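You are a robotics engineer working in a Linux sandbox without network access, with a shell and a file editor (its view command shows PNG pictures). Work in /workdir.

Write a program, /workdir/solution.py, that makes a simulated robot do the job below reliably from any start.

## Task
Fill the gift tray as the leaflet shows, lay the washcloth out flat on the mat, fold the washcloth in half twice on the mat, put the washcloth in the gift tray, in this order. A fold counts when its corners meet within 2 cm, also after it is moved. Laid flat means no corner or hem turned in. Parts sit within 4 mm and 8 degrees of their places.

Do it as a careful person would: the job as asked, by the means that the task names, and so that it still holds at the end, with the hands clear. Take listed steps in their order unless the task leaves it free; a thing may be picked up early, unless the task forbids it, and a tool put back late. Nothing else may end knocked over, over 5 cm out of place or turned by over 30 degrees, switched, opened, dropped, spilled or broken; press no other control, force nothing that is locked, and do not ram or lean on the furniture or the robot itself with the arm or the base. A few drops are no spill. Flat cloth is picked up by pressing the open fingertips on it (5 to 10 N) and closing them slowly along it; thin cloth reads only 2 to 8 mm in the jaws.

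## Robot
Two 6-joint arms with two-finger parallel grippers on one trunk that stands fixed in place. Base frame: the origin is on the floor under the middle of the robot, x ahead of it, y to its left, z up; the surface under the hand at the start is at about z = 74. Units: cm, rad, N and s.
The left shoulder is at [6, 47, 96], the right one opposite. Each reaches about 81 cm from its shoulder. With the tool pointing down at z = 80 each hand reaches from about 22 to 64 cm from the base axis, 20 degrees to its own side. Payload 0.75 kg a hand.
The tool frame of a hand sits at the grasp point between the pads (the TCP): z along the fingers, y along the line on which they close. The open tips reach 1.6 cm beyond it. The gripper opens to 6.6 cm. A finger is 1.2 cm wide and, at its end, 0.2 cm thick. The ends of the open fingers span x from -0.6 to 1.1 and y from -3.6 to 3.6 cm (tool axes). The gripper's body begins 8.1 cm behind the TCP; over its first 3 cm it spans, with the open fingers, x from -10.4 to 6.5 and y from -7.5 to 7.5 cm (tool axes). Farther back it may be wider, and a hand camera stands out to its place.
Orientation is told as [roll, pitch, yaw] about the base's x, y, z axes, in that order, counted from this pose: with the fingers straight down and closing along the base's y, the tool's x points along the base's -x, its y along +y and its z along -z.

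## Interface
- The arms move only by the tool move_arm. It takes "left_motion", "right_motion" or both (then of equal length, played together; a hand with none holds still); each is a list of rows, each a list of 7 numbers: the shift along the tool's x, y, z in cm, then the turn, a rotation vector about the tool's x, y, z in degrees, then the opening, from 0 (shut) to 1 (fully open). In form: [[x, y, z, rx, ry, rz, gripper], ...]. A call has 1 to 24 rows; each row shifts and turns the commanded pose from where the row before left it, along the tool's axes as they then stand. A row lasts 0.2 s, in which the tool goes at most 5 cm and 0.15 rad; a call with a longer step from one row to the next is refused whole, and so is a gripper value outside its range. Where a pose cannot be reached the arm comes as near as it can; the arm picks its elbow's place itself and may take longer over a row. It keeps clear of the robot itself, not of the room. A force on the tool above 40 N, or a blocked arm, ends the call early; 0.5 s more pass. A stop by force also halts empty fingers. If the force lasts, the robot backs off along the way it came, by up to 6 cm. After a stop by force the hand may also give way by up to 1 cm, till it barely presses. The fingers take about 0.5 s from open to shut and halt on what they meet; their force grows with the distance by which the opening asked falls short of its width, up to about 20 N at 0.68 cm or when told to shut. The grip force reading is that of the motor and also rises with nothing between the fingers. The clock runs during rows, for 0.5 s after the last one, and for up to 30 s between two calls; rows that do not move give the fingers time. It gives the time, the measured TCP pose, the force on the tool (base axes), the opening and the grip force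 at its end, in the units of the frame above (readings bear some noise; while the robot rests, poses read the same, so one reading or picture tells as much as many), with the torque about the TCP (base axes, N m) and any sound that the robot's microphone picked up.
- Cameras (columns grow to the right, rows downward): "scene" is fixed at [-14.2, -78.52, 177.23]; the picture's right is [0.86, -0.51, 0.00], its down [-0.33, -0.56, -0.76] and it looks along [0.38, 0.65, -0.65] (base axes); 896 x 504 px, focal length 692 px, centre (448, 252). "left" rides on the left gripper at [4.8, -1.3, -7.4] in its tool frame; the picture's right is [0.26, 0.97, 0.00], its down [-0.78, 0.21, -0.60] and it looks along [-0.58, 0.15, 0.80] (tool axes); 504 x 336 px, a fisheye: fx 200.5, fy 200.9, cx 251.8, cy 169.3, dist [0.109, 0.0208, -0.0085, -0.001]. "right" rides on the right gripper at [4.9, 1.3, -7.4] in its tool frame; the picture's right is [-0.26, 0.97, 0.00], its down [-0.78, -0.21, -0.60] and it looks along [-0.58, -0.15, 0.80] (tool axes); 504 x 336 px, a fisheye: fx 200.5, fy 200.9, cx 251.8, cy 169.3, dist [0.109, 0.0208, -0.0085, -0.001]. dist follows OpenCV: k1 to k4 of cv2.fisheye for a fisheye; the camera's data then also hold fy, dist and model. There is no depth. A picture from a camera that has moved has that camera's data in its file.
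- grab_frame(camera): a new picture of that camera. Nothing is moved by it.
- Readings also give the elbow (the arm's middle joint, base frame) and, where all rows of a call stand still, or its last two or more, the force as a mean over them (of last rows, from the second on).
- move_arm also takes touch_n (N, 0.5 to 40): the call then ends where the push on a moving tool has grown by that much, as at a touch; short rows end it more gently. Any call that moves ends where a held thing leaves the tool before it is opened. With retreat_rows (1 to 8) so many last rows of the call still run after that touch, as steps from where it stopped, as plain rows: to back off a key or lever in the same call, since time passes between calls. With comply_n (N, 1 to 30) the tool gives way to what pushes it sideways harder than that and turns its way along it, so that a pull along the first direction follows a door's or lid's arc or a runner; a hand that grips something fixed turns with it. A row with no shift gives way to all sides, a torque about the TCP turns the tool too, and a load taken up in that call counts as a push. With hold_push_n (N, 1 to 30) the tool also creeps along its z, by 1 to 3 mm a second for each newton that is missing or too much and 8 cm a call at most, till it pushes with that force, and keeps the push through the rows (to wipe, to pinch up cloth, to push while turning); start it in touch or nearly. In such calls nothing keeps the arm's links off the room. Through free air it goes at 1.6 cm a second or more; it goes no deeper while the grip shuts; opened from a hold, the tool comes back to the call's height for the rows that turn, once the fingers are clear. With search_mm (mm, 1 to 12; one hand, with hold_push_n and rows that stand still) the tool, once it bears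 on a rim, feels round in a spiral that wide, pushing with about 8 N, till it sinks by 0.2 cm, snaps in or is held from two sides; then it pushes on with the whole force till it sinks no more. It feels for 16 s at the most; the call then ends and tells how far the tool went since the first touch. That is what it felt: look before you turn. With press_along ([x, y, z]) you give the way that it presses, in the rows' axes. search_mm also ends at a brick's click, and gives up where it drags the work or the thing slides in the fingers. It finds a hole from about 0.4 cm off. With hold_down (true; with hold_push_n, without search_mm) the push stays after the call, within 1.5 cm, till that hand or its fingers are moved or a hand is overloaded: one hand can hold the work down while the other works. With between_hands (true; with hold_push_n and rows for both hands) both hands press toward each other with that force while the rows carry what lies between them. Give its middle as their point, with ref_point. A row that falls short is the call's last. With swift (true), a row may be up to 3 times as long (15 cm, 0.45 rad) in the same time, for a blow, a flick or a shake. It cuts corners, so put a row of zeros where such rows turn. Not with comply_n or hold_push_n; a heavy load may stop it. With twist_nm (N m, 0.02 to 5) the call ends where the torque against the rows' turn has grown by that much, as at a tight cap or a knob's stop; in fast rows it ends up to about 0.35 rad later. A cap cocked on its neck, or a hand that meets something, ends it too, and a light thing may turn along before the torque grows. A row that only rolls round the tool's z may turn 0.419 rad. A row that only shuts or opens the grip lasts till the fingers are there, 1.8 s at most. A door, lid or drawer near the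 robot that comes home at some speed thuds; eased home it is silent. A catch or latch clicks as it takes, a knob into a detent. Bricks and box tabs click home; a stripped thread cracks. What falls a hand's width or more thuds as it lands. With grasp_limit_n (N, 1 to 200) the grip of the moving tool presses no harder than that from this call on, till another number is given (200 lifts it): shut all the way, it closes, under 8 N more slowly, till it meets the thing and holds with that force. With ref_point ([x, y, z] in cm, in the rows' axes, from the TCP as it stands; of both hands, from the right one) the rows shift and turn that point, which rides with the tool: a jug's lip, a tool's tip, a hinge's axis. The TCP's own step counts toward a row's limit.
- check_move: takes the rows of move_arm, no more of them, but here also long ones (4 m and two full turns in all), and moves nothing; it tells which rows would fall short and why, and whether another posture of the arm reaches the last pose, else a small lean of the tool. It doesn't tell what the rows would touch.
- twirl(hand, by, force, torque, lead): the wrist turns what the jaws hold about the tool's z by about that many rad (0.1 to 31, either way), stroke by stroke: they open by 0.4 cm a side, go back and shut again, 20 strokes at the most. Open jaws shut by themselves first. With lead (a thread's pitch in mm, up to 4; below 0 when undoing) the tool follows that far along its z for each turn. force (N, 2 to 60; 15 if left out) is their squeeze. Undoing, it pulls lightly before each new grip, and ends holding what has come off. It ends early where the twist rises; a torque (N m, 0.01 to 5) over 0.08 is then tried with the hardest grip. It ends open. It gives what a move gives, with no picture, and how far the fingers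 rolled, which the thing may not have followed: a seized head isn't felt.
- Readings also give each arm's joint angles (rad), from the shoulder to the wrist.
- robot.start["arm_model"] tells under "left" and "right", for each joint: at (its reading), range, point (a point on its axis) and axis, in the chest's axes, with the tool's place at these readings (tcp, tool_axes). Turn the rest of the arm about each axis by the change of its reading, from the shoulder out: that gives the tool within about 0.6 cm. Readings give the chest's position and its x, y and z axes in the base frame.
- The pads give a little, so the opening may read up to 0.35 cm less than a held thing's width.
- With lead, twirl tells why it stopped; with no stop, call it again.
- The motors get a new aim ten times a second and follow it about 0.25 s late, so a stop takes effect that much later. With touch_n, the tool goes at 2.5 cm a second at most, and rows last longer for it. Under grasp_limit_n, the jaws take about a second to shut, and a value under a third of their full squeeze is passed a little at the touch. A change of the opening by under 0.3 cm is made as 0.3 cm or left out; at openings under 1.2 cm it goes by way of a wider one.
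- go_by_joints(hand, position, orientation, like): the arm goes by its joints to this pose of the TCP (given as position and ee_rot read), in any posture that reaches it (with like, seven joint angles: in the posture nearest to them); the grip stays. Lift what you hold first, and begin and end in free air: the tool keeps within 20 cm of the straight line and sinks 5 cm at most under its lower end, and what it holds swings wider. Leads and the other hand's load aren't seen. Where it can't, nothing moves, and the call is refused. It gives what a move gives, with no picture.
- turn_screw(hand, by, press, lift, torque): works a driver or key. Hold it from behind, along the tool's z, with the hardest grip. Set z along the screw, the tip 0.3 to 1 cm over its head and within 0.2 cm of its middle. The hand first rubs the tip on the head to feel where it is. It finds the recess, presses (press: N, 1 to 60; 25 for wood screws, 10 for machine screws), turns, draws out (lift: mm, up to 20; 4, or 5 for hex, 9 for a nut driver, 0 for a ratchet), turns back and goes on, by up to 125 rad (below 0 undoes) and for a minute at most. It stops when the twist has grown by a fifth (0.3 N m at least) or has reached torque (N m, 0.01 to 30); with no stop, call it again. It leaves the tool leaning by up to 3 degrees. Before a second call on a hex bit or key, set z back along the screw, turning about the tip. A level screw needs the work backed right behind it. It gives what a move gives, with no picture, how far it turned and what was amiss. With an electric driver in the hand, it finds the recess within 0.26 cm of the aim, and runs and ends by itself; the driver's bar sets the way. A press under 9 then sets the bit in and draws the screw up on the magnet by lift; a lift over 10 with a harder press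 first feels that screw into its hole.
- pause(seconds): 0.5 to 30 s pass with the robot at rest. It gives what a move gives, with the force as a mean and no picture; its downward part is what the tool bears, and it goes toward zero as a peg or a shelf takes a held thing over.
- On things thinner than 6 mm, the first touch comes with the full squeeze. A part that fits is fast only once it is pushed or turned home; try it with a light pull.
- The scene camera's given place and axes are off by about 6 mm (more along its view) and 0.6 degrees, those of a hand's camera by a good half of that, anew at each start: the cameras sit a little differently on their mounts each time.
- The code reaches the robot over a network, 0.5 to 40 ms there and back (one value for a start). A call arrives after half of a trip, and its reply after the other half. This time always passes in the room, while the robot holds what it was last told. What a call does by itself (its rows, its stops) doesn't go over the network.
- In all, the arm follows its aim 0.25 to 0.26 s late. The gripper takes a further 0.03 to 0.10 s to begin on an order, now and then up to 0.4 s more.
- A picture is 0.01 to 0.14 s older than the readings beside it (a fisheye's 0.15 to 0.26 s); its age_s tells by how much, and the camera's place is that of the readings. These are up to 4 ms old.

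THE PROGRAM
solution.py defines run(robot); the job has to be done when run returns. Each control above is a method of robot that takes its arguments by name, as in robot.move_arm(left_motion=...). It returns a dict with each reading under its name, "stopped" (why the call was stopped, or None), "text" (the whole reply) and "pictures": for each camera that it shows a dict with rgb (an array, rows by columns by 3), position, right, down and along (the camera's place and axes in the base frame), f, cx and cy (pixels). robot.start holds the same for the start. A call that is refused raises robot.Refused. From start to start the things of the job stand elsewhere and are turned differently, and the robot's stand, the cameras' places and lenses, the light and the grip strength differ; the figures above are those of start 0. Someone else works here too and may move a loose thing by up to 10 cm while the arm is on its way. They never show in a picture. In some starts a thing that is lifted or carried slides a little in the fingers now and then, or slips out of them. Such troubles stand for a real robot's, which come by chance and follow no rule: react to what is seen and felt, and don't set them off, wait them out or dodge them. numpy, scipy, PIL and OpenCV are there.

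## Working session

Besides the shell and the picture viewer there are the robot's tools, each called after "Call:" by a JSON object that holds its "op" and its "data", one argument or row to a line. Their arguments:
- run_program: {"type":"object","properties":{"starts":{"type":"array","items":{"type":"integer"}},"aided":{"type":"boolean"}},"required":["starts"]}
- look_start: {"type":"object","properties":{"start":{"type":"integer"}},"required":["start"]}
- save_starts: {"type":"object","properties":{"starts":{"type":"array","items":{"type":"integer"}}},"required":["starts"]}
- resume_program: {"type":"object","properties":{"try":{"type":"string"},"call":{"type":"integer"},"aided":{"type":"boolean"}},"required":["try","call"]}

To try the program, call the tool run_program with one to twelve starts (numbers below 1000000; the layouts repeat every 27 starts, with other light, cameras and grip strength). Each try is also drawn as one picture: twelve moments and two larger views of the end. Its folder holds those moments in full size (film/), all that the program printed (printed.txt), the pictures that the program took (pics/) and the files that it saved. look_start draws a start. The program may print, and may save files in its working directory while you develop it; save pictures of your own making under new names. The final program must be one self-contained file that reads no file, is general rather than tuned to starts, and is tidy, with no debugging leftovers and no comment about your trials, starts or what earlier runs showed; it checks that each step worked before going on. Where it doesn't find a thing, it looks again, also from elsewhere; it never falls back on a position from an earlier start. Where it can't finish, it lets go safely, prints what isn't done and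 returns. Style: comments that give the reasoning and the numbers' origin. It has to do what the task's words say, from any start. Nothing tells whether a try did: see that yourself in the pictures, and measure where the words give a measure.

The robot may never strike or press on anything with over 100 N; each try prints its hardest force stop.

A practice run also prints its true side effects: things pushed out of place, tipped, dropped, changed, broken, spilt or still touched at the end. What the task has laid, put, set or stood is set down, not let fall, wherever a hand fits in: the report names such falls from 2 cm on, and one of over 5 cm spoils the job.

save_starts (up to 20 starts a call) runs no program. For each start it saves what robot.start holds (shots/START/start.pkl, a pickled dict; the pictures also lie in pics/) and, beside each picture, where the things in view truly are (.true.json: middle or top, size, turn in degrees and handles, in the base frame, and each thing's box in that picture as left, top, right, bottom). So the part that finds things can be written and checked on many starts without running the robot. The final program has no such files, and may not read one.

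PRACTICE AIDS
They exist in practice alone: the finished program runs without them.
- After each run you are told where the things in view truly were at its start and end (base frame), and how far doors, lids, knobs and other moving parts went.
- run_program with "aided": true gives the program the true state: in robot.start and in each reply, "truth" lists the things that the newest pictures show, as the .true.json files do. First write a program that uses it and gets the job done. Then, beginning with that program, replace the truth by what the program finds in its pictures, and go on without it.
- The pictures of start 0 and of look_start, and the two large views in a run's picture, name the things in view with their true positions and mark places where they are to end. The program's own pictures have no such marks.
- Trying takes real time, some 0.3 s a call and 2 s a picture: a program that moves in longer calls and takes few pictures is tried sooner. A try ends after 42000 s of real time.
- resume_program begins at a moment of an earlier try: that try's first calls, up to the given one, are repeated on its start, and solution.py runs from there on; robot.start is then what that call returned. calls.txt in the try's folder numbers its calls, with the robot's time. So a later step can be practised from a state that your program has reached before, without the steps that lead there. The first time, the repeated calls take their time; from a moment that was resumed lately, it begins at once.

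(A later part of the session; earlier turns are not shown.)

```bash
cd /workdir && cat src/a_core.py
```

```text
import contextlib
import copy
import itertools

import cv2
import numpy as np
from scipy.ndimage import gaussian_filter1d, minimum_filter1d
from scipy.optimize import least_squares
from scipy.spatial.distance import cdist

TABLE = 74.0      # height of the table top; all heights are calibrated to it
TIP = 1.6         # the fingertips reach this far beyond the TCP
TIPS = np.array([0.4, 0.0, TIP])   # the middle between their ends, in the tool frame
FULL_OPEN = 6.6   # widest opening of the jaws
AHEAD, UP = np.array([1.0, 0.0, 0.0]), np.array([0.0, 0.0, 1.0])
DOWN_AXES = np.diag([-1.0, 1.0, -1.0])   # tool axes at roll = pitch = yaw = 0


class Trouble(Exception):
    """A step did not work; the text says which."""


class Lost(Trouble):
    """A move, a grasp or a placing failed in a way that is worth another try."""


# A picture that shows nothing of use leaves a fit without points; that is worth another try too.
MISHAPS = (Lost, ValueError, IndexError, cv2.error)


# ---------------------------------------------------------------------------
# Poses (4 x 4 matrices, cm; angles named yaw or tilt are in degrees)
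# ---------------------------------------------------------------------------

def rot(vector):
    return cv2.Rodrigues(np.array(vector, float))[0]


def rotvec(R):
    axis = np.array([R[2, 1] - R[1, 2], R[0, 2] - R[2, 0], R[1, 0] - R[0, 1]]) / 2
    sin, cos = np.linalg.norm(axis), (np.trace(R) - 1) / 2
    if cos < -0.9:
        return cv2.Rodrigues(np.ascontiguousarray(R))[0].ravel()
    return axis * (np.arctan2(sin, cos) / sin if sin > 1e-12 else 1.0)


def pose(position=(0, 0, 0), R=None):
    M = np.eye(4)
    M[:3, 3] = position
    if R is not None:
        M[:3, :3] = R
    return M


def spin(yaw):
    return rot(UP * np.radians(yaw))


def upright(x, y, z, yaw):
    return pose((x, y, z), spin(yaw))


def yaw_of(M):
    return bearing(M[:2, 0])


def bearing(v):
    return np.degrees(np.arctan2(v[1], v[0]))


def heading(yaw):
    return spin(yaw)[:, 0]


def wrap(angle, period=360.0):
    return (angle + period / 2) % period - period / 2


def unit(v):
    return v / np.maximum(np.linalg.norm(v, axis=-1, keepdims=True), 1e-9)


def norm(v):
    return np.linalg.norm(v, axis=-1)


def inv(M):
    return pose(-M[:3, :3].T @ M[:3, 3], M[:3, :3].T)


def apply(M, points):
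    return np.asarray(points, float) @ M[:3, :3].T + M[:3, 3]


def from_six(v):
    return pose(v[:3], rot(v[3:]))


def to_six(M):
    return np.r_[M[:3, 3], rotvec(M[:3, :3])]


def shifted(M, by):
    return pose(M[:3, 3] + by, M[:3, :3])


def raised(M, height):
    return shifted(M, UP * height)


def orthonormal(R):
    u, _, vt = np.linalg.svd(R)
    return u @ vt


def camera_pose(picture):
    axes = np.c_[picture["right"], picture["down"], picture["along"]]
    return pose(picture["position"], orthonormal(axes))


# ---------------------------------------------------------------------------
# Arms
# ---------------------------------------------------------------------------

JOINTS = [0, 1, 3, 4, 5, 6]   # the third of the seven readings is a dummy
HAND_LENGTH = 20.0            # wrist centre to TCP, from the arm model
WRIST_REACH = 59.3            # upper arm 30.6 + forearm 30, less a bend of the elbow
ELBOW_LIMIT = 2.47            # the arm silently stays short of bends over about 2.53 rad
EASY_ROLL = 2.75              # the wrist rolls 3.05 rad each way; this leaves some for the next move
# A joint rests off its aim (rad): it sags, and friction stops it short. The sag and a part of the
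# friction grow with the lever on which the hand hangs from it. Fitted to the readings of free moves.
JOINT_FRICTION = np.array([5.5, 0, 3, 2, 1.8, 5]) / 1000
SAG_PER_CM, FRICTION_PER_CM = np.array([[0, 13, 10.5, 25, 21, 0], [0, 8.2, 5, 0, 0, 0]]) / 30000
# The robot keeps these corners of the hand (fingers, rail, camera, back; tool
# axes) off its base plate. They and the limits come from check_move's answers.
HAND_CORNERS = np.array([[x, side * y, z] for side in (1, -1) for x, y, z in (
    (1.5, 3.6, 1.6), (2.2, 4.9, -1.0), (-1.6, 4.9, -1.0), (3.3, 7.4, -4.2), (-3.4, 7.4, -4.2), (6.6, 1.5, -6.4),
    (-9.8, 2.0, -9.5))])
PLATE_FRONT, PLATE_TOP = 18.7, 84.5


class Arm:
    """Kinematics and state of one arm.

    The readings come from the motors and are off by constant joint offsets.
    `nominal` maps joints to the pose that the robot reports and is commanded
    in; `true` maps them to where the hand really is, once calibrated.
    """

    def __init__(self, name, start):
        model = start["arm_model"][name]
        chest = np.array(start["chest position"])
        self.name = name
        self.side = 1 if name == "left" else -1
        self.rest = np.array(model["at"])[JOINTS]
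        self.range = np.array(model["range"])[JOINTS]
        self.points = np.array(model["point"])[JOINTS] + chest
        self.axes = unit(np.array(model["axis"])[JOINTS])
        self.home = pose(model["tcp"] + chest, orthonormal(np.array(model["tool_axes"]).T))
        self.shoulder = self.points[1]
        self.errors = np.zeros(18)   # joint offsets, camera mount, arm base
        self.opening, self.view = 1.0, None
        self.read(start)
        self.lose_aim()
        self.mounts = [to_six(inv(self.nominal(self.q)) @ camera_pose(start["pictures"][name]))]

    def read(self, reply):
        roll, pitch, yaw = reply[self.name + "_ee_rot"]
        R = rot([0, 0, yaw]) @ rot([0, pitch, 0]) @ rot([roll, 0, 0]) @ DOWN_AXES
        # The pose is told to 0.1 mm, the joints only to 1 mrad: refine them.
        joints = np.array(reply[self.name + "_joint angles"])[JOINTS]
        self.q = self.invert(pose(reply[self.name + "_position"], R), joints)
        self.force = np.array(reply[self.name + "_contact_force"])
        self.width = reply[self.name + "_gripper_width"]

    def chain(self, q):
        """Tool pose and its Jacobian by the product of the joints' turns."""
        M, axes, points = np.eye(4), [], []
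        for axis, point, angle in zip(self.axes, self.points, q - self.rest):
            axes.append(M[:3, :3] @ axis)
            points.append(apply(M, point))
            R = rot(axis * angle)
            M = M @ pose(point - R @ point, R)
        M = M @ self.home
        return M, np.vstack([np.cross(axes, M[:3, 3] - np.array(points)).T, np.array(axes).T])

    def nominal(self, q):
        return self.chain(q)[0]

    def invert(self, target, q):
        """Damped Newton steps from q to the joints of a nominal pose."""
        scale = np.r_[1, 1, 1, [HAND_LENGTH] * 3]
        for _ in range(40):
            M, J = self.chain(q)
            miss = scale * np.r_[target[:3, 3] - M[:3, 3], rotvec(target[:3, :3] @ M[:3, :3].T)]
            if np.abs(miss).max() < 1e-3:
                break
            J = J * scale[:, None]
            step = np.linalg.solve(J.T @ J + 0.05 * np.eye(6), J.T @ miss)
            q = q + step / max(1.0, np.abs(step).max() / 0.4)
        return q

    def base(self, errors):
        return pose(self.shoulder) @ from_six(errors[12:]) @ pose(-self.shoulder)

    def true(self, q, errors=None):
        errors = self.errors if errors is None else errors
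        return self.base(errors) @ self.nominal(q + errors[:6])

    def mount(self, errors=None):
        """True pose of the camera in the tool frame."""
        errors = self.errors if errors is None else errors
        return from_six(errors[6:12]) @ self.told_mount()

    def told_mount(self):
        return from_six(np.mean(self.mounts, axis=0))

    @property
    def tool(self):
        return self.true(self.q)

    pose = tool

    def solve(self, target, reach=WRIST_REACH):
        """Joints (elbow up, wrist unflipped) for a true pose, or None."""
        target = inv(self.base(self.errors)) @ target
        wrist = target[:3, 3] - HAND_LENGTH * target[:3, 2] - self.shoulder
        if norm(wrist) > reach:
            return None
        azimuth = np.radians(bearing(wrist))
        q = np.array([azimuth * self.axes[0, 2], 0.3, 1.4, 0.0, 1.2, 0.0])
        sideways = self.nominal(q)[:3, :2].T @ target[:3, 0]
        q[5] = np.arctan2(sideways[1], sideways[0]) * np.sign(self.axes[5] @ self.home[:3, 2])
        q = self.invert(target, q)
        if norm(to_six(inv(self.nominal(q)) @ target)) > 0.02:
            return None
        q = q - self.errors[:6]
        q[5] = wrap(q[5], 2 * np.pi)
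        inside = (q > self.range[:, 0] + 0.05) & (q < self.range[:, 1] - 0.05)
        # A nearly straight wrist would make the forearm spin: keep it bent.
        return q if inside.all() and q[4] > 0.15 and abs(q[3]) < 1.4 else None

    def meets_plate(self, M):
        x, y, z = apply(M, HAND_CORNERS).T
        # The arms' own feet stand on the plate and are taller.
        wall = np.where(np.abs(np.abs(y) - abs(self.shoulder[1])) < 12, PLATE_TOP + 6, PLATE_TOP)
        return ((x < PLATE_FRONT) & (z < wall)).any()

    def can(self, *poses):
        """Whether the arm reaches all these poses with some room to spare."""
        for M in poses:
            q = None if self.meets_plate(M) else self.solve(M, WRIST_REACH - 0.5)
            if q is None or q[2] > ELBOW_LIMIT:
                return False
        return True

    def roll(self, M):
        return abs(self.solve(M)[5])

    def azimuth(self, point):
        return bearing(np.asarray(point)[:2] - self.shoulder[:2])

    def hand(self, point, yaw, tilt=0.0, lean=None, held=(0, 0, 0)):
        """Tool pose with its point `held` at a place: fingers down and the camera
        looking along yaw, then tilted so that the fingers point toward the
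        direction lean (away from the shoulder, if none is given)."""
        lean = self.azimuth(point) if lean is None else lean
        R = rot(np.radians(tilt) * heading(lean - 90)) @ spin(yaw) @ DOWN_AXES
        return pose(np.array(point) - R @ held, R)

    def leaning(self, M, held=(0, 0, 0)):
        """A pose, tilted about a point of the tool as far as the arm needs to reach it."""
        point = apply(M, held)
        for tilt in np.radians(np.arange(0, 70, 2)):
            R = rot(tilt * heading(self.azimuth(point) - 90)) @ M[:3, :3]
            if norm(point - R @ held - HAND_LENGTH * R[:, 2] - self.shoulder) < WRIST_REACH - 1.5:
                break
        return pose(point - R @ held, R)

    def reaching(self, point, yaw, tilt=0.0, held=(0, 0, 0)):
        return self.leaning(self.hand(point, yaw, tilt, None, held), held)

    def viewing(self, point, distance, yaw, tilt=0.0, ahead=8.0):
        """A pose from which the camera sees a point so many degrees ahead of the
        fingers' direction. The fingers leave -8 to 18 degrees free."""
        for more in range(int(tilt), 75, 3):
            M = self.hand(point, yaw, more)
            sight = rot([0, -np.radians(ahead), 0])[:, 2]
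            M[:3, 3] = point - M[:3, :3] @ (distance * sight + self.mount()[:3, 3])
            if self.can(M):
                return M
        return None

    def lag(self, q, ways):
        """How far from their aim the joints rest at q, after sliding up (1) or down (-1) their range."""
        M, J = self.chain(q)
        levers = np.cross(J[3:].T, M[:3, 2] * HAND_LENGTH / 2)[:, 2] - J[2]
        return SAG_PER_CM * levers - ways * (JOINT_FRICTION + FRICTION_PER_CM * np.abs(levers))

    def lose_aim(self):
        """Rows count from the robot's aim, which is unknown at first and after a
        stop or a push. The next long free move shows it again."""
        self.aim, self.lost_aim = self.q - self.lag(self.q, 0), True

    def aim_for(self, q, q_from):
        """The aim that friction turns into the joints q, coming from q_from."""
        return q - np.where(np.abs(q - q_from) > 0.002, self.lag(q, np.sign(q - q_from)), self.q - self.aim)

    def learn(self, turned):
        """After a free move, the joints that slid show where the aim is. Each move scatters
        by 0.005 rad, so while the aim is about known, it is corrected by a quarter only."""
        slid = np.abs(turned) > 0.008
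        surplus = (self.q - self.aim - self.lag(self.q, np.sign(turned))) * slid
        lost = self.lost_aim or np.abs(surplus).max() > 0.04
        self.aim, self.lost_aim = self.aim + surplus * (1.0 if lost else 0.25), lost and slid.sum() < 5


def eased(count):
    """Shares of a path after each of so many rows, slower at both ends."""
    middle = np.arange(count) + 0.5
    steps = np.minimum(1.0, np.minimum(middle, count - middle) / 1.5)
    return np.cumsum(steps) / steps.sum()


class Body:
    """Both arms: motion, grip and pictures."""

    def __init__(self, robot):
        self.robot = robot
        self.left, self.right = self.arms = [Arm(name, robot.start) for name in ("left", "right")]
        self.moved, self.time = False, robot.start["time"]
        self.table_colour = {}

    def call(self, control, **arguments):
        try:
            reply = getattr(self.robot, control)(**arguments)
        except self.robot.Refused as refusal:
            raise Trouble(f"{control} was refused: {refusal}") from None
        for arm in self.arms:
            arm.read(reply)
        self.moved, self.time = control != "pause", reply["time"]
        return reply

    def report(self, reason):
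        print(f"At {self.time:.0f} s: trying again, because {reason}.")

    def pause(self, seconds=0.5):
        self.call("pause", seconds=seconds)

    @staticmethod
    def line(arm, start, end, count):
        """Rows for a straight way of the TCP. The orientation follows the
        joints, so that the wrist turns the way that its range allows."""
        first, last = arm.nominal(start), arm.nominal(end)
        rows, before = [], first
        for share in eased(count):
            M = arm.nominal(start + share * (end - start))
            M[:3, 3] = first[:3, 3] + share * (last[:3, 3] - first[:3, 3])
            rows.append(to_six(inv(before) @ M))
            before = M
        return np.array(rows)

    def play(self, aims, speed=20.0, openings=None, **options):
        """Runs the arms together through their lists of aims; False if stopped."""
        rows = {arm: [] for arm in aims}
        for leg in range(len(next(iter(aims.values())))):
            for count in itertools.count(1):
                lines = [self.line(arm, ([arm.aim] + way)[leg], way[leg], count) for arm, way in aims.items()]
                steps = np.vstack(lines)
                # A row lasts 0.2 s and may turn by 0.15 rad.
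                if norm(steps[:, :3]).max() <= speed * 0.2 and norm(steps[:, 3:]).max() <= 0.145:
                    break
            for arm, steps in zip(aims, lines):
                rows[arm].extend(steps)
        for arm, way in aims.items():
            if openings and arm in openings:
                arm.opening = float(np.clip(openings[arm] / FULL_OPEN, 0, 1))
            rows[arm] = [[*map(float, row[:3]), *map(float, np.degrees(row[3:])), arm.opening]
                         for row in rows[arm]]
            arm.aim = way[-1]
        for first in range(0, len(rows[arm]), 24):
            motions = {arm.name + "_motion": rows[arm][first:first + 24] for arm in aims}
            reply = self.call("move_arm", **motions, **options)
            if reply["stopped"] or "out of reach" in reply["text"]:
                for arm in aims:
                    arm.lose_aim()
                return False
        return True

    def move_both(self, paths, speed=20.0, openings=None, free=True, **options):
        """Moves hands through lists of true poses; False if stopped on the way.
        `free` says that nothing but a light load acts on the hands at the end."""
        aims, last_start = {}, {}
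        for arm, path in paths.items():
            joints = [arm.solve(M, WRIST_REACH + 0.7) for M in path]
            if any(q is None for q in joints):
                raise Lost(f"the {arm.name} hand cannot reach {path[-1][:3, 3].round()}")
            aims[arm] = [arm.aim_for(q, before) for q, before in zip(joints, [arm.q] + joints)]
            last_start[arm] = ([arm.q] + joints)[-2]
        arrived = self.play(aims, speed, openings, **options)
        if arrived and free:
            for arm in paths:
                arm.learn(arm.q - last_start[arm])
        return arrived

    def move(self, arm, *path, speed=20.0, opening=None, **options):
        return self.move_both({arm: path}, speed, None if opening is None else {arm: opening}, **options)

    def creep(self, arm, target, point=(0, 0, 0), within=0.12, tries=3):
        """Corrects a pose in free air till a point of the tool is where the target
        has it. Every move scatters by about 1 mm, so less is a matter of luck."""
        def miss():
            return norm((apply(arm.tool, point) - apply(target, point)) * (1, 1, 0.5))

        for _ in range(tries):
            if miss() < within:
                break
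            self.move(arm, target, speed=5.0)
        return miss()

    def grip(self, arms, opening, limit=200):
        """Sets the jaws of one or two hands; the second row lets them settle."""
        arms = arms if isinstance(arms, (list, tuple)) else [arms]
        for arm in arms:
            arm.opening = float(np.clip(opening / FULL_OPEN, 0, 1))
        motions = {arm.name + "_motion": [[0.0] * 6 + [arm.opening]] * 2 for arm in arms}
        self.call("move_arm", **motions, grasp_limit_n=limit)

    def look(self, arm):
        """A picture from a hand, with the calibrated pose of its camera."""
        if self.moved:
            self.pause()   # pictures are 0.26 s old, and the arm trails by as much
        picture = self.robot.grab_frame(camera=arm.name)["pictures"][arm.name]
        told = camera_pose(picture)
        if len(arm.mounts) < 6:
            arm.mounts.append(to_six(inv(arm.nominal(arm.q)) @ told))
        arm.q = arm.invert(told @ inv(arm.told_mount()), arm.q)
        view = View(picture, arm.tool @ arm.mount(), arm)
        if arm.name not in self.table_colour:
            self.table_colour[arm.name] = view.find_table_colour()
        view.balance(self.table_colour[arm.name])
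        arm.view = view
        return view
```

```bash
cd /workdir && cat src/g_outline.py src/h_layers.py
```

```text
# ---------------------------------------------------------------------------
# The cloth as seen from above
# ---------------------------------------------------------------------------

CLOTH_SIDE = 29.7   # measured on the flat cloth
CELL = 0.2          # the size of a pixel on the table, seen from 40 cm


def cloth_hull(views, area):
    """Points that all pictures show as cloth: the room that it may take."""
    layers = []
    for z in TABLE + np.array([0.5, 2.0, 3.5, 5.0]):
        grid = level_grid(*area, 1.0, z)
        seen, cloth = (sum(view.at(image(view), grid) for view in views) for image in
                       (lambda view: view.clear, lambda view: view.mask("cloth")))
        layers.append(grid[(seen > 1.5) & (cloth > 0.7 * seen)])
    return np.vstack(layers)


class Tip:
    """A convex corner of the outline: its number on the outline, its place, the
    direction in which it points and its angles (degrees) at 2.5 and 6 cm from it."""

    def __init__(self, index, point, outward, angles):
        self.index, self.point, self.outward, self.angles = index, point, outward, angles
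        # A true corner of the cloth is square at both distances.
        self.squareness = np.exp(-np.sum(((np.array(angles) - 90) / (28, 35)) ** 2))


class Outline:
    """The largest patch of a level plane that no picture shows as anything but cloth.
    A part that stands up hides ground from one side only, so two sides give its footprint."""

    def __init__(self, views, area, z=MAT_TOP + 0.25, cell=CELL, bench=None):
        grid = level_grid(*area, cell, z)
        shown = np.array([view.at(view.clear, grid) > 0.99 for view in views])
        cloths = np.array([view.at(view.mask("cloth"), grid) for view in views])
        if bench:
            # A thing that stands in the way tells nothing of what lies behind it.
            for view, own, disputed in zip(views, shown, shown & (cloths < 0.5) & (cloths.max(0) > 0.5)):
                own[disputed] = bench.in_sight(view.eye, grid[disputed] + 0.4 * UP)
            # In warm light the insert's wood and the bath salts pass for cloth.
            taken = (np.abs(apply(inv(bench.things[INSERT].pose), grid)[..., :2]) < INSERT.size[:2] / 2 + CELL).all(-1)
            shown[:, taken], cloths[:, taken] = True, 0
        cloth, seen = np.where(shown, cloths, 1.0).min(0), shown.any(0)
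        patch = cv2.morphologyEx(np.uint8((cloth > 0.5) & seen), cv2.MORPH_CLOSE, disc(2))
        patch = cv2.morphologyEx(patch, cv2.MORPH_OPEN, disc(1))
        contours = cv2.findContours(patch, cv2.RETR_EXTERNAL, cv2.CHAIN_APPROX_NONE)[0]
        contour = max(contours, key=cv2.contourArea, default=np.zeros((1, 1, 2), np.int32))
        self.area = cv2.contourArea(contour) * cell ** 2
        columns, rows = contour[:, 0].T
        # Evenly spaced points, anticlockwise, and whether the pictures show what lies beyond each.
        points = gaussian_filter1d(grid[rows, columns], 1.2, axis=0, mode="wrap")
        lengths = np.cumsum(norm(points - np.roll(points, 1, axis=0)))
        marks = np.arange(0, lengths[-1] + 1e-9, CELL)
        self.points = np.array([np.interp(marks, lengths, axis) for axis in points.T]).T
        open_view = cv2.erode(np.uint8(seen), disc(2), borderValue=0)
        self.real = np.interp(marks, lengths, open_view[rows, columns]) > 0.99
        self.middle = self.points.mean(0)

    def angles(self, distance):
        """The inner angle at each point, between the points so far before and after it."""
        before, after = (np.roll(self.points, int(way * distance / CELL), axis=0) - self.points for way in (1, -1))
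        return np.degrees(np.arctan2(np.cross(after, before)[:, 2], (before * after).sum(1))) % 360, unit(unit(before) + unit(after))

    def tips(self):
        (near, inward), (far, _) = self.angles(2.5), self.angles(6.0)
        span = int(2.5 / CELL)
        sharpest = minimum_filter1d(near, 2 * span + 1, mode="wrap")
        whole = minimum_filter1d(self.real, 2 * span + 1, mode="wrap")
        return [Tip(k, self.points[k], -inward[k], (near[k], far[k]))
                for k in np.flatnonzero((near == sharpest) & (near < 140) & whole)]

    def hems(self, step):
        """Points at even steps along the outline, as tips that are not square at all."""
        along = unit(np.roll(self.points, -8, axis=0) - np.roll(self.points, 8, axis=0))
        return [Tip(k, self.points[k], np.cross(along[k], UP), (180, 180))
                for k in range(0, len(self.points), int(step / CELL)) if self.real[k]]

    def bulge(self, first, second):
        """How far the outline stands out, and in, from the straight line between two of
        its points, going anticlockwise from the first."""
        part = np.roll(self.points, -first, axis=0)[:(second - first) % len(self.points) + 1]
        beside = np.cross(part - part[0], unit(part[-1] - part[0]))[:, 2]
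        return beside.max(), -beside.min()

    def box(self):
        """The corners of the four-sided figure whose sides fit the outline, anticlockwise,
        and the farthest that the outline strays from it."""
        corners = cv2.boxPoints(cv2.minAreaRect(np.float32(self.points[:, :2]))).astype(float)
        corners = corners[np.argsort([bearing(corner - corners.mean(0)) for corner in corners])]
        points = self.points[:, :2]
        for _ in range(3):
            along = unit(np.roll(corners, -1, axis=0) - corners)
            normals = np.c_[along[:, 1], -along[:, 0]]
            beside = points @ normals.T - (corners * normals).sum(1)
            lines = []
            for side in range(4):
                own = points[(beside.argmax(1) == side) & self.real]
                own = own if len(own) > 5 else corners[[side, (side + 1) % 4]]
                dx, dy, x, y = cv2.fitLine(np.float32(own), cv2.DIST_HUBER, 0.3, 0.01, 0.01).ravel()
                lines.append(np.cross([x, y, 1.0], [x + dx, y + dy, 1.0]))
            crossings = np.cross(np.roll(lines, 1, axis=0), lines)
            corners = crossings[:, :2] / np.where(np.abs(crossings[:, 2:]) < 1e-6, 1e-6, crossings[:, 2:])
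        stray = max(np.abs(beside.max(1)).max(), cdist(corners, points).min(1).max() - 0.4)
        return np.c_[corners, np.full(4, self.points[0, 2])], stray


# ---------------------------------------------------------------------------
# How the corners of the folded cloth lie on one another
# ---------------------------------------------------------------------------

NEAR_END, FAR_END, ON_MAT, IN_TRAY = range(4)   # both ends of the strip, then the packet in two places
# The layers of a fold lie 0.55 cm apart, so the second fold leaves the inner one pi * 0.55 =
# 1.75 cm too long. A slant of the first fold moves a part of that to the strip's other end.
# For that the upper layer stands out by this much at the near end, and short at the far one.
SURPLUS, SKEW = 1.75, np.array([0.7, -0.65])
FACING = np.array([heading(angle)[:2] for angle in (12, 34, 56, 78)])


class Corner:
    """An open corner of the folded cloth: the point of the floor where its outermost
    edges cross, and the two directions that they face."""

    def __init__(self, stage, point, first, second):
        self.stage, self.point, self.first, self.second = stage, point, first, second
        self.axes = np.c_[first, second, UP]

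    def at(self, *offset):
        return self.point + self.axes @ offset

    def edge(self, view):
        """The points of a picture's outline round the corner, in its axes; None if they are hidden."""
        outline = Outline([view], (self.point[:2] - 11, self.point[:2] + 11), self.point[2], 0.08)
        spots = ((outline.points - self.point) @ self.axes)[:, :2]
        own = norm(spots - spots[spots.sum(1).argmax()]) < 3
        return spots[own] if outline.area > 20 and outline.real[own].all() else None

    def follow(self, view):
        """Moves the point to where a picture from above shows it; returns that sight."""
        spots = self.edge(view)
        if spots is None or norm(spots.max(0)) > 5:
            raise Lost("the washcloth is no longer where it was")
        self.point = self.at(*spots.max(0), 0)
        return (view.eye - self.point) @ self.axes, ((spots - spots.max(0)) @ FACING.T).max(0)

    def sight(self, view):
        """The camera's place, and how far out it sees the cloth reach in some directions."""
        spots = self.edge(view)
        return None if spots is None else ((view.eye - self.point) @ self.axes, (spots @ FACING.T).max(0))


class Layers:
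    """The layers of plain cloth cannot be told apart in a picture, but its outline is seen to
    1 mm, and a slanted view shifts high corners against low ones. So many guesses are drawn from
    the way that folds scatter, and each wanders till it fits the outlines that have been seen."""

    def __init__(self, chance):
        self.chance, self.sights, self.base = chance, {}, None
        self.luck = chance.normal(size=(200, 32))

    @staticmethod
    def corners(luck):
        """For each stage the corners of all guesses, from the lowest layer up, in a Corner's axes."""
        wild = np.sinh(0.5 * luck) / 0.5   # big slips are less rare than a bell curve has them
        # The means and spreads are measured ones, in cm. The first fold is off at each end
        # across the strip (skew) and along it (slide), partly at both ends alike.
        skew = SKEW + 0.3 * (wild[:, :1] + wild[:, 1:3])
        slide = 0.3 * (skew[:, :1] - skew[:, 1:]) + (0.35, 0.05) + 0.18 * (wild[:, 3:4] + wild[:, 4:6])
        near, far = np.c_[-slide[:, 0], skew[:, 0]], np.c_[slide[:, 1], skew[:, 1]]
        # The second fold lays the near pair of corners on the far pair.
        upper = near + (SURPLUS, -0.1) + (0.27, 0.3) * wild[:, 6:8]
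        lower = far + (0.0, 0.12) + (0.08, 0.18) * wild[:, 8:10]
        packet = np.stack([-lower, lower, upper, -upper], 1) / 2
        packet[:, 2:] += (0.5, 0.3) * wild[:, None, 10:12]
        # Carrying shears the layers a little, and the lowest ones are held least well.
        carried = packet + np.outer((-0.25, -0.1, 0.1, 0.25), (0, 1))
        carried += ((0.2, 0.4), (0.2, 0.3), (0.15, 0.2), (0.15, 0.2)) * wild[:, 12:20].reshape(-1, 4, 2)
        places = np.hstack([np.stack([0 * near, near, 0 * far, far], 1), packet, carried])
        # Corners float above the floor: by so much, give or take so much.
        usual, spread = np.array([(0.35, 0.2), (1.05, 0.5)] * 2 + [(0.3, 0.12), (0.8, 0.25), (1.5, 0.5), (2.75, 0.45)] * 2).T
        stages = np.split(np.dstack([places, np.maximum(0.2, usual + spread * wild[:, 20:])]), (2, 4, 8), axis=1)
        return [stage - stage.max(1, keepdims=True) * (1, 1, 0) for stage in stages]

    @staticmethod
    def misses(corners, sight):
        """How much farther than the guesses a picture shows the cloth to reach."""
        eye, reach = sight
        shadows = eye[:2] + (corners - eye)[..., :2] * eye[2] / (eye[2] - corners[..., 2:])
        return reach - (shadows @ FACING.T).max(1)

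    def misfit(self, luck):
        """Minus the log of each guess's likelihood. A shift of all corners together is free."""
        total, stages = 0.0, self.corners(luck)
        for stage, sights in self.sights.items():
            misses = np.stack([self.misses(stages[stage], sight) for sight in sights], 1)
            shifts = misses @ np.linalg.pinv(FACING).T
            misses -= shifts.mean(1, keepdims=True) @ FACING.T
            total = total + 4 * np.log1p((misses ** 2).mean(2) / 0.16 ** 2).sum(1)
            if stage == ON_MAT:   # the lower pair is still where it was seen before the fold, to 0.2 cm
                drift = stages[stage][:, :2, :2].mean(1) + shifts[:, 0] - self.base
                total = total + 3 * np.log1p((drift ** 2).sum(1) / 0.38 ** 2)
        return total

    def sift(self):
        """Metropolis steps that keep the bell curve of the luck, at first with a lenient misfit."""
        misfit, shape = self.misfit(self.luck), self.luck.shape
        for leniency in np.maximum(np.geomspace(8, 0.125, 900), 1):
            share = self.chance.uniform(size=shape) ** 2 * (self.chance.uniform(size=shape) < 0.12)
            luck = np.sqrt(1 - share ** 2) * self.luck + share * self.chance.normal(size=shape)
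            new = self.misfit(luck)
            better = new - misfit < leniency * self.chance.exponential(size=len(luck))
            self.luck[better], misfit[better] = luck[better], new[better]

    def middle(self, corner, view):
        """The point of the floor under the mean of a corner's layers, by a new picture from above."""
        corners = self.corners(self.luck)[corner.stage]
        shift = np.linalg.pinv(FACING) @ self.misses(corners, corner.follow(view)).mean(0)
        return corner.at(*corners.mean((0, 1))[:2] + shift, 0)

    def odds(self):
        """The share of the guesses in which all corners meet within 2 cm, at every stage."""
        places = [corners[..., :2] for corners in self.corners(self.luck)]
        return np.all([norm(stage[:, None] - stage[:, :, None]).max((1, 2)) < 2 for stage in places], axis=0).mean()
```

```bash
cd /workdir && cat src/h_spread.py
```

```text
# ---------------------------------------------------------------------------
# Laying the cloth out flat
# ---------------------------------------------------------------------------

CLOTH_LAYER = 0.25   # one layer, as the jaws read it
HOVER = 11.0         # from this height the camera sees 4 cm round the fingertips' aim
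PRESS = 0.8          # the arm gives by 1 cm to 8 N, so an aim this deep presses with 6 N
PINCH = 4.0          # the opening before a pinch; it takes up about half as much cloth


def tips_of(M):
    return apply(M, TIPS)


def level(v):
    return np.asarray(v) * (1, 1, 0)


class Pinch:
    """A way to pinch a tip: the hand's yaw and pose, how far inside the tip it aims,
    and how many layers lie there."""

    def __init__(self, tip, yaw, inset, layers, tool, cost):
        self.tip, self.yaw, self.inset, self.layers, self.tool, self.cost = tip, yaw, inset, layers, tool, cost


class Spreader(Packer):
    """Cloth that hangs from two points has true corners lowest, and they come to lie
    free when it is laid down trailing. Hung from two neighbouring corners it is a flat
    sheet. So it is laid again and again, from the two tips that look most like these."""

    def cloth_centre(self):
        """Where the flat cloth is to lie: wholly on the mat, which leaves 4.1 cm each way, and
        else between the arms and so far ahead that the plate lets the hands at its near hem."""
        x, y = self.mat[:2, 3]
        return np.array([np.clip(43.2, x - 2.8, x + 3.3), np.clip(0, y - 2.6, y + 2.6), MAT_TOP])

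    def clear_of_things(self, M, opening):
        """Inside the tray, whose place is known to 1 mm, the fingers may touch the floor and come nearer to things."""
        points, margin = self.obstacles(), 0.8
        if self.in_tray(tips_of(M)):
            points, margin = points[points[:, 2] > self.things[TRAY].pose[2, 3] + TRAY_FLOOR + 0.3], 0.25
        return not self.clashes(M, hand_solids(opening, margin), points)

    def in_tray(self, points):
        """Whether points lie in the tray's free part, or at most over its walls."""
        return (np.abs(apply(inv(self.things[TRAY].pose), points) - CLOTH_PLACE)[..., :2] < TRAY.size[0] / 2).all()

    def hands_meet(self, tools):
        """Whether the hands come within 2 cm, along the line between them, if one or both go to new poses."""
        left, right = (tools.get(arm, arm.tool) for arm in self.arms)
        across = unit(level((left - right)[:3, 3]))
        return (apply(left, HAND_CORNERS) @ across).min() - (apply(right, HAND_CORNERS) @ across).max() < 2

    def go(self, paths, speed=25.0, **options):
        if not self.move_both(paths, speed, **options):
            raise Lost("a hand was stopped on its way")

    # ---- looking

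    def in_sight(self, eye, points):
        """For each of some points, whether none of the known things hides it."""
        frames = [(inv(thing.pose), part.solid) for thing in self.known() for part in thing.shape.parts]
        return np.all([entry(apply(M, eye), apply(M, points) - apply(M, eye), solid) > 1 for M, solid in frames], axis=0)

    def see_cloth(self):
        """Pictures of the cloth's last place, from more sides till all its outline is seen."""
        centre, views = np.r_[self.cloth_at[:2], MAT_TOP], []
        arms = [arm for arm in self.arms if arm.side * centre[1] > -22]
        for arm in self.arms:
            self.rise(arm)
            if arm not in arms:
                self.make_way(arm, pose(centre))
        for turn, ahead in ((90, 0), (0, -10), (0, 9)):
            poses = {arm: arm.viewing(centre + (ahead, 8 * arm.side * (len(arms) - 1), 0), 38, -arm.side * turn, 15, 7)
                     for arm in arms}
            poses = {arm: M for arm, M in poses.items() if M is not None}
            if poses:
                self.go({arm: [M] for arm, M in poses.items()}, openings={arm: FULL_OPEN for arm in poses})
                views += [self.look(arm) for arm in poses]
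                outline = Outline(views, ((14, centre[1] - 32), (72, centre[1] + 32)), bench=self)
                if len(views) > 1 and outline.real.all():
                    break
        return outline if views else None

    def find_cloth(self):
        """The cloth's outline. If it isn't where it was left, the whole table is searched."""
        for turn in (0, 60, None):
            outline = self.see_cloth()
            # Even heaped or folded twice it covers some 200 square cm.
            if outline and outline.area > 100 and outline.real.mean() > 0.8:
                self.cloth_at = outline.middle
                return outline
            if turn is not None:
                self.cloth_at = Outline(self.survey(turn), self.area()).middle
        raise Trouble("the washcloth was not found")

    def on_mat(self, points):
        """Whether points lie on the mat, as nearly as the pictures can tell that."""
        return np.abs(apply(inv(self.mat), points)[:, :2]).max() < MAT_HALF + 0.4

    def lies_flat(self, outline, within):
        """A corner that is turned in strays from the square, and a hem shortens two sides."""
        corners, stray = outline.box()
        sides = norm(corners - np.roll(corners, 1, axis=0))
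        say("flat?", sides, round(stray, 2), round(outline.area), corners[:, :2].ravel())
        return outline.real.mean() > 0.9 and stray < 0.9 and np.abs(sides - CLOTH_SIDE).max() < within

    # ---- pinching

    def pinch_pose(self, arm, point, yaw, opening=PINCH):
        """The most upright pose with the fingertips on a point, or None. Both have to
        touch, so the hand may lean only about the line along which they close."""
        for tilt in sorted(range(-42, 43, 6), key=abs):
            M = Grip(point + UP * 0.6 * abs(np.sin(np.radians(tilt))), yaw + 90, 0, opening, tilt).tool
            if arm.can(M, raised(M, -PRESS), self.above(arm, M)) and self.clear_of_things(raised(M, 0.4), opening):
                return M if arm.roll(M) < EASY_ROLL else None
        return None

    @staticmethod
    def above(arm, M):
        return arm.leaning(backed(M, HOVER))

    def ground(self, point, layers=0):
        """The place under a point on the mat, the table or the tray's floor, or on cloth that lies there."""
        floor = TABLE + TRAY_FLOOR if self.in_tray(point) else self.floor(point)
        return np.r_[point[:2], floor + layers * CLOTH_LAYER]

    def pinches(self, arm, tip, layers=1):
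        """The ways in which a hand can pinch a tip, best first. Closing along the tip's
        direction, one finger stays outside and the other draws the tip up between them.
        Closing across it, both have to stand on the cloth. After a miss they aim farther in.
        Of several layers they take the top one alone, if both stand well inside its edges."""
        found = []
        for turn in range(-180, 180, 30):
            across = abs(np.sin(np.radians(turn)))
            yaw, inset = bearing(tip.outward) + 90 + turn, 0.5 + 1.6 * across ** 2 + min(self.misses, 2)
            inset = inset if layers == 1 else 4.5 + across
            M = self.pinch_pose(arm, self.ground(tip.point - inset * tip.outward, layers), yaw)
            if M is not None:
                yaw = arm.azimuth(tip.point) + wrap(yaw - arm.azimuth(tip.point))
                found.append(Pinch(tip, yaw, inset, layers, M, 0.5 * across ** 2 + lean_of(M) / 120))
        return sorted(found, key=lambda pinch: pinch.cost)

    def press_and_close(self, arm, M):
        """Presses open fingertips on the cloth and shuts them."""
        self.go({arm: [backed(M, 1.6)]}, 15)
        self.go({arm: [backed(M, 0.9)]}, 5)
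        self.go({arm: [raised(M, -PRESS)]}, 4, free=False)
        self.grip(arm, 0)
        say("pinch", arm.name, tips_of(M), arm.width)

    def take_tip(self, arm, pinch):
        """From above a tip: sees where it now is, and pinches it."""
        before = pinch.tip
        outline = Outline([self.look(arm)], (before.point[:2] - 11, before.point[:2] + 11))
        # The other hand's pinch draws the cloth along by up to 4 cm. A mere hem is the last choice.
        found = [(norm(tip.point - before.point) + extra, tip) for extra, tips in ((0, outline.tips()), (3.5, outline.hems(0.6)))
                 for tip in tips if tip.outward @ before.outward > 0.5]
        distance, tip = min(found, key=lambda pair: pair[0], default=(np.inf, None))
        if distance > 5.5:
            raise Lost("the cloth's tip is no longer where it was")
        say("tip moved", (tip.point - before.point)[:2], np.round(tip.angles))
        M = self.pinch_pose(arm, self.ground(tip.point - pinch.inset * tip.outward, pinch.layers), pinch.yaw)
        if M is None:
            options = [option for option in self.pinches(arm, tip, pinch.layers) if not self.hands_meet({arm: option.tool})]
            if not options:
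                raise Lost("the cloth's tip is out of reach")
            M, pinch.yaw = options[0].tool, options[0].yaw
            self.go({arm: [self.above(arm, M)]})
        self.press_and_close(arm, M)
        if arm.width < CLOTH_LAYER / 2:
            self.misses += 1
            raise Lost(f"the {arm.name} hand missed the cloth")
        return tips_of(M)

    # ---- carrying

    @staticmethod
    def carrying(arm, point, yaw):
        """The most upright pose with the fingertips at a point, or as near as the plate allows."""
        M = arm.reaching(point, yaw, 0, TIPS)
        while arm.meets_plate(shifted(M, -0.5 * AHEAD)):
            M = shifted(M, 0.5 * AHEAD)
        return M

    def lay_paths(self, holds, end, way, length, drag):
        """Paths that lay down cloth which hangs so long, with the hands ending round a point.
        `holds` gives each hand's offset and yaw. The hands advance by `drag` more than they sink,
        most of it while the lowest hem lands, so that it is swept back and not turned under."""
        steps = ((-length - drag, length + 2.5), (2.5 - length - drag / 3, length - 2.5), (-3, 3.2), (0, 1.0))
        return {arm: [self.carrying(arm, end + offset + along * way + height * UP, yaw) for along, height in steps]
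                for arm, (offset, yaw) in holds.items()}

    def feasible(self, paths):
        return all(arm.can(*path) and all(self.clear_of_things(M, 3.0) for M in path[-2:]) for arm, path in paths.items())

    def release(self, arms, way=np.zeros(3), opening=3.0):
        """Opens the jaws and draws them off the way that the pinched part should fall."""
        self.grip(arms, opening)
        paths = {arm: [arm.leaning(shifted(arm.tool, way + height * UP), TIPS) for height in (2.5, 11)] for arm in arms}
        for arm, path in paths.items():
            if not arm.can(*path):
                path[:] = [backed(arm.tool, distance) for distance in (2.5, 11)]
        self.move_both(paths, 12)

    def put_down(self):
        """After a mishap, lowers whatever cloth the hands hold to the mat before they let go."""
        arms, centre, paths = [arm for arm in self.arms if arm.opening == 0], self.cloth_centre()[:2], {}
        for arm in arms:
            point = tips_of(arm.tool)
            path = [self.carrying(arm, (*np.clip(point[:2], centre - (8, 14), centre + (8, 14)), z), -arm.side * 45)
                    for z in (point[2], MAT_TOP + 3)]
            if self.busy(arm) and point[2] > MAT_TOP + 5 and arm.can(*path):
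                paths[arm] = path
        if paths:
            self.move_both(paths, 12)
        if arms:
            self.cloth_at = np.mean([tips_of(arm.tool) for arm in arms], axis=0)
            self.release(arms)

    # ---- laying it out with one hand

    def lane(self, arm):
        """Paths for trailing the cloth from one corner, 40 cm long, across free ground
        where both hands can reach it and as near to its place on the mat as that allows."""
        points, choices = self.obstacles()[::5, :2], []
        goal = self.cloth_centre()
        for x, y, turn in itertools.product((38, 41), np.arange(-12, 13, 3), (15, 30, 45)):
            way = heading(-arm.side * (90 + turn))
            end = np.array([x, y, MAT_TOP]) + 19 * way
            # The cloth is narrow at the hand, and 12 cm to either side farther back.
            room = min(cdist([(end - back * way)[:2]], points).min() - width for back, width in ((0, 4), (15, 11), (27, 12), (39, 5)))
            choices.append((abs(y - goal[1] / 2) + turn / 10 + 3 * max(0.0, -room) + max(0.0, 31 - end[0]), len(choices), end, way))
        for _, _, end, way in sorted(choices):
            paths = self.lay_paths({arm: (0, -arm.side * 45)}, end, way, 37.5, 2)
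            if self.feasible(paths):
                return paths, end, way
        raise Trouble("there is no room to lay the washcloth down")

    def lay_from_one(self, arm, pinch):
        paths, end, way = self.lane(arm)
        self.make_way(self.other(arm), pose((0, -arm.side * 30, 0)))
        self.go({arm: [self.above(arm, pinch.tool)]}, openings={arm: PINCH})
        point = self.take_tip(arm, pinch)
        # Straight up at first, so that the cloth is not dragged over its neighbours.
        heights = (3, 24, 41) if self.in_tray(point) else (3, 24)
        self.go({arm: [self.carrying(arm, point + UP * height, pinch.yaw) for height in heights]}, 15)
        self.cloth_at, self.held = end - 19 * way, [end]
        self.go(paths, 16)
        self.release([arm], way)

    # ---- laying it out with both hands

    def pair_score(self, outline, first, second):
        """How much two tips look like neighbouring corners that have not just been tried."""
        distance = norm(first.point - second.point)
        crooked = min(sum(outline.bulge(a.index, b.index)) for a, b in ((first, second), (second, first)))
        hem = np.exp(-((distance - 29) / 3) ** 2 - (crooked / 3.5) ** 2)
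        tried = sum(any(norm(tip.point - point) < 6 for point in self.held) for tip in (first, second))
        return (first.squareness + second.squareness + hem - 0.08 * max(0.0, 25 - distance, distance - 31)
                - (0, 0.15, 1.5)[tried])

    def best_pair(self, outline, tips, options):
        """Pinches for both hands, or None. The tips are to end side by side, and a hand that
        turns against that swing would leave a twist in the cloth."""
        best, chosen = 0.0, None
        pairs = [(self.pair_score(outline, left, right), left, right) for left, right in itertools.permutations(tips, 2)
                 if 19 < norm(left.point - right.point) < 38 and (left.point - right.point)[1] > -6]
        for score, left, right in sorted(pairs, key=lambda pair: -pair[0]):
            swing = wrap(90 - bearing(left.point - right.point))
            if score <= best:
                break
            for pinches in itertools.product(options(self.left, left), options(self.right, right)):
                twists = sum(abs(pinch.yaw + swing + 90 * arm.side) > 90 for arm, pinch in zip(self.arms, pinches))
                value = score - sum(pinch.cost for pinch in pinches) / 2 - 0.25 * twists - abs(swing) / 400
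                if value > best and not self.hands_meet({arm: pinch.tool for arm, pinch in zip(self.arms, pinches)}):
                    best, chosen = value, pinches
        say("pair", round(best, 2), *[f"{p.tip.point[:2]} sq {p.tip.squareness:.2f} cost {p.cost:.2f}" for p in chosen or ()])
        return chosen

    def abreast(self, middle, span, swing=0.0, yaws=None):
        """Both hands side by side round a point, their line turned by so many degrees."""
        return {arm: [self.carrying(arm, middle + arm.side * span / 2 * heading(90 + swing),
                                    yaws[arm] if yaws else -45 * arm.side)] for arm in self.arms}

    def span(self):
        return norm(tips_of(self.left.tool) - tips_of(self.right.tool))

    def stretch(self, middle, span):
        """Draws the hands apart till they fall short by 0.8 cm, which takes 3 N."""
        while span < 33 and self.span() > span - 0.8:
            span = max(span + 2.0, 23.0)
            self.go(self.abreast(middle, span), 8, free=False)
            say("stretch", round(span, 1), round(self.span(), 2), self.left.force, self.right.force, self.left.width, self.right.width)
        return self.span() - 0.2

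    def lay_from_two(self, pinches):
        pinches, points = dict(zip(self.arms, pinches)), {}
        self.go({arm: [self.above(arm, pinch.tool)] for arm, pinch in pinches.items()}, openings={arm: PINCH for arm in pinches})
        self.held = [pinch.tip.point for pinch in pinches.values()]
        # The tip that is harder to reach comes first, before it is drawn farther away.
        for arm, pinch in sorted(pinches.items(), key=lambda item: -lean_of(item[1].tool)):
            points[arm] = self.take_tip(arm, pinch)
            # A little slack lets the other pinch draw the cloth its way.
            slack = 1.2 * unit(pinches[self.other(arm)].tip.point - points[arm])
            self.go({arm: [self.carrying(arm, points[arm] + slack + 3 * UP, pinch.yaw)]}, 10)
        line = level(points[self.left] - points[self.right])
        centre, span, swing = self.cloth_centre(), norm(line) - 1.2, wrap(bearing(line) - 90)
        start, top = sum(points.values()) / 2, centre + (-18, 0, 34)
        halfway = self.abreast((start + top) / 2 + 4 * UP, span, swing / 2,
                               {arm: (pinch.yaw - 45 * arm.side) / 2 for arm, pinch in pinches.items()})
        self.go({arm: halfway[arm] + path for arm, path in self.abreast(top, min(span, 33)).items()}, 16)
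        span = self.stretch(top, min(span, 33))
        way = AHEAD
        holds = {arm: (arm.side * span / 2 * heading(90), -45 * arm.side) for arm in self.arms}
        # The pinches have taken up 1 cm of the cloth at true corners, and up to 2.4 cm elsewhere.
        length, end = CLOTH_SIDE - 2.4, centre + (CLOTH_SIDE / 2 - 1) * way
        self.cloth_at, self.held = centre, [end + offset + 2 * way for offset, _ in holds.values()]
        self.go(self.lay_paths(holds, end, way, length, 5), 14, free=False)
        self.release(self.arms, way)

    def lay_again(self, outline, tips, afresh=False, layers=1):
        """Lays the cloth down anew: from two of some tips if it can, or else from one.
        `afresh` asks for one that is no corner, since cloth that hangs from there opens."""
        known = {}

        def options(arm, tip):
            if (arm, tip.index) not in known:
                known[arm, tip.index] = self.pinches(arm, tip, layers)
            return known[arm, tip.index]

        pair = None if afresh else self.best_pair(outline, tips, options)
        if pair:
            return self.lay_from_two(pair)
        tips = tips + outline.hems(8)
        for tip in sorted(tips, key=lambda tip: self.chance.uniform(0, 0.3 + self.misses) + tip.squareness * (1 if afresh else -1)):
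            for arm in sorted(self.arms, key=lambda arm: -arm.side * tip.point[1]):
                if options(arm, tip):
                    say("one hand", arm.name, tip.point[:2], round(tip.squareness, 2))
                    return self.lay_from_one(arm, options(arm, tip)[0])
        raise Trouble("the washcloth lies out of reach")
```

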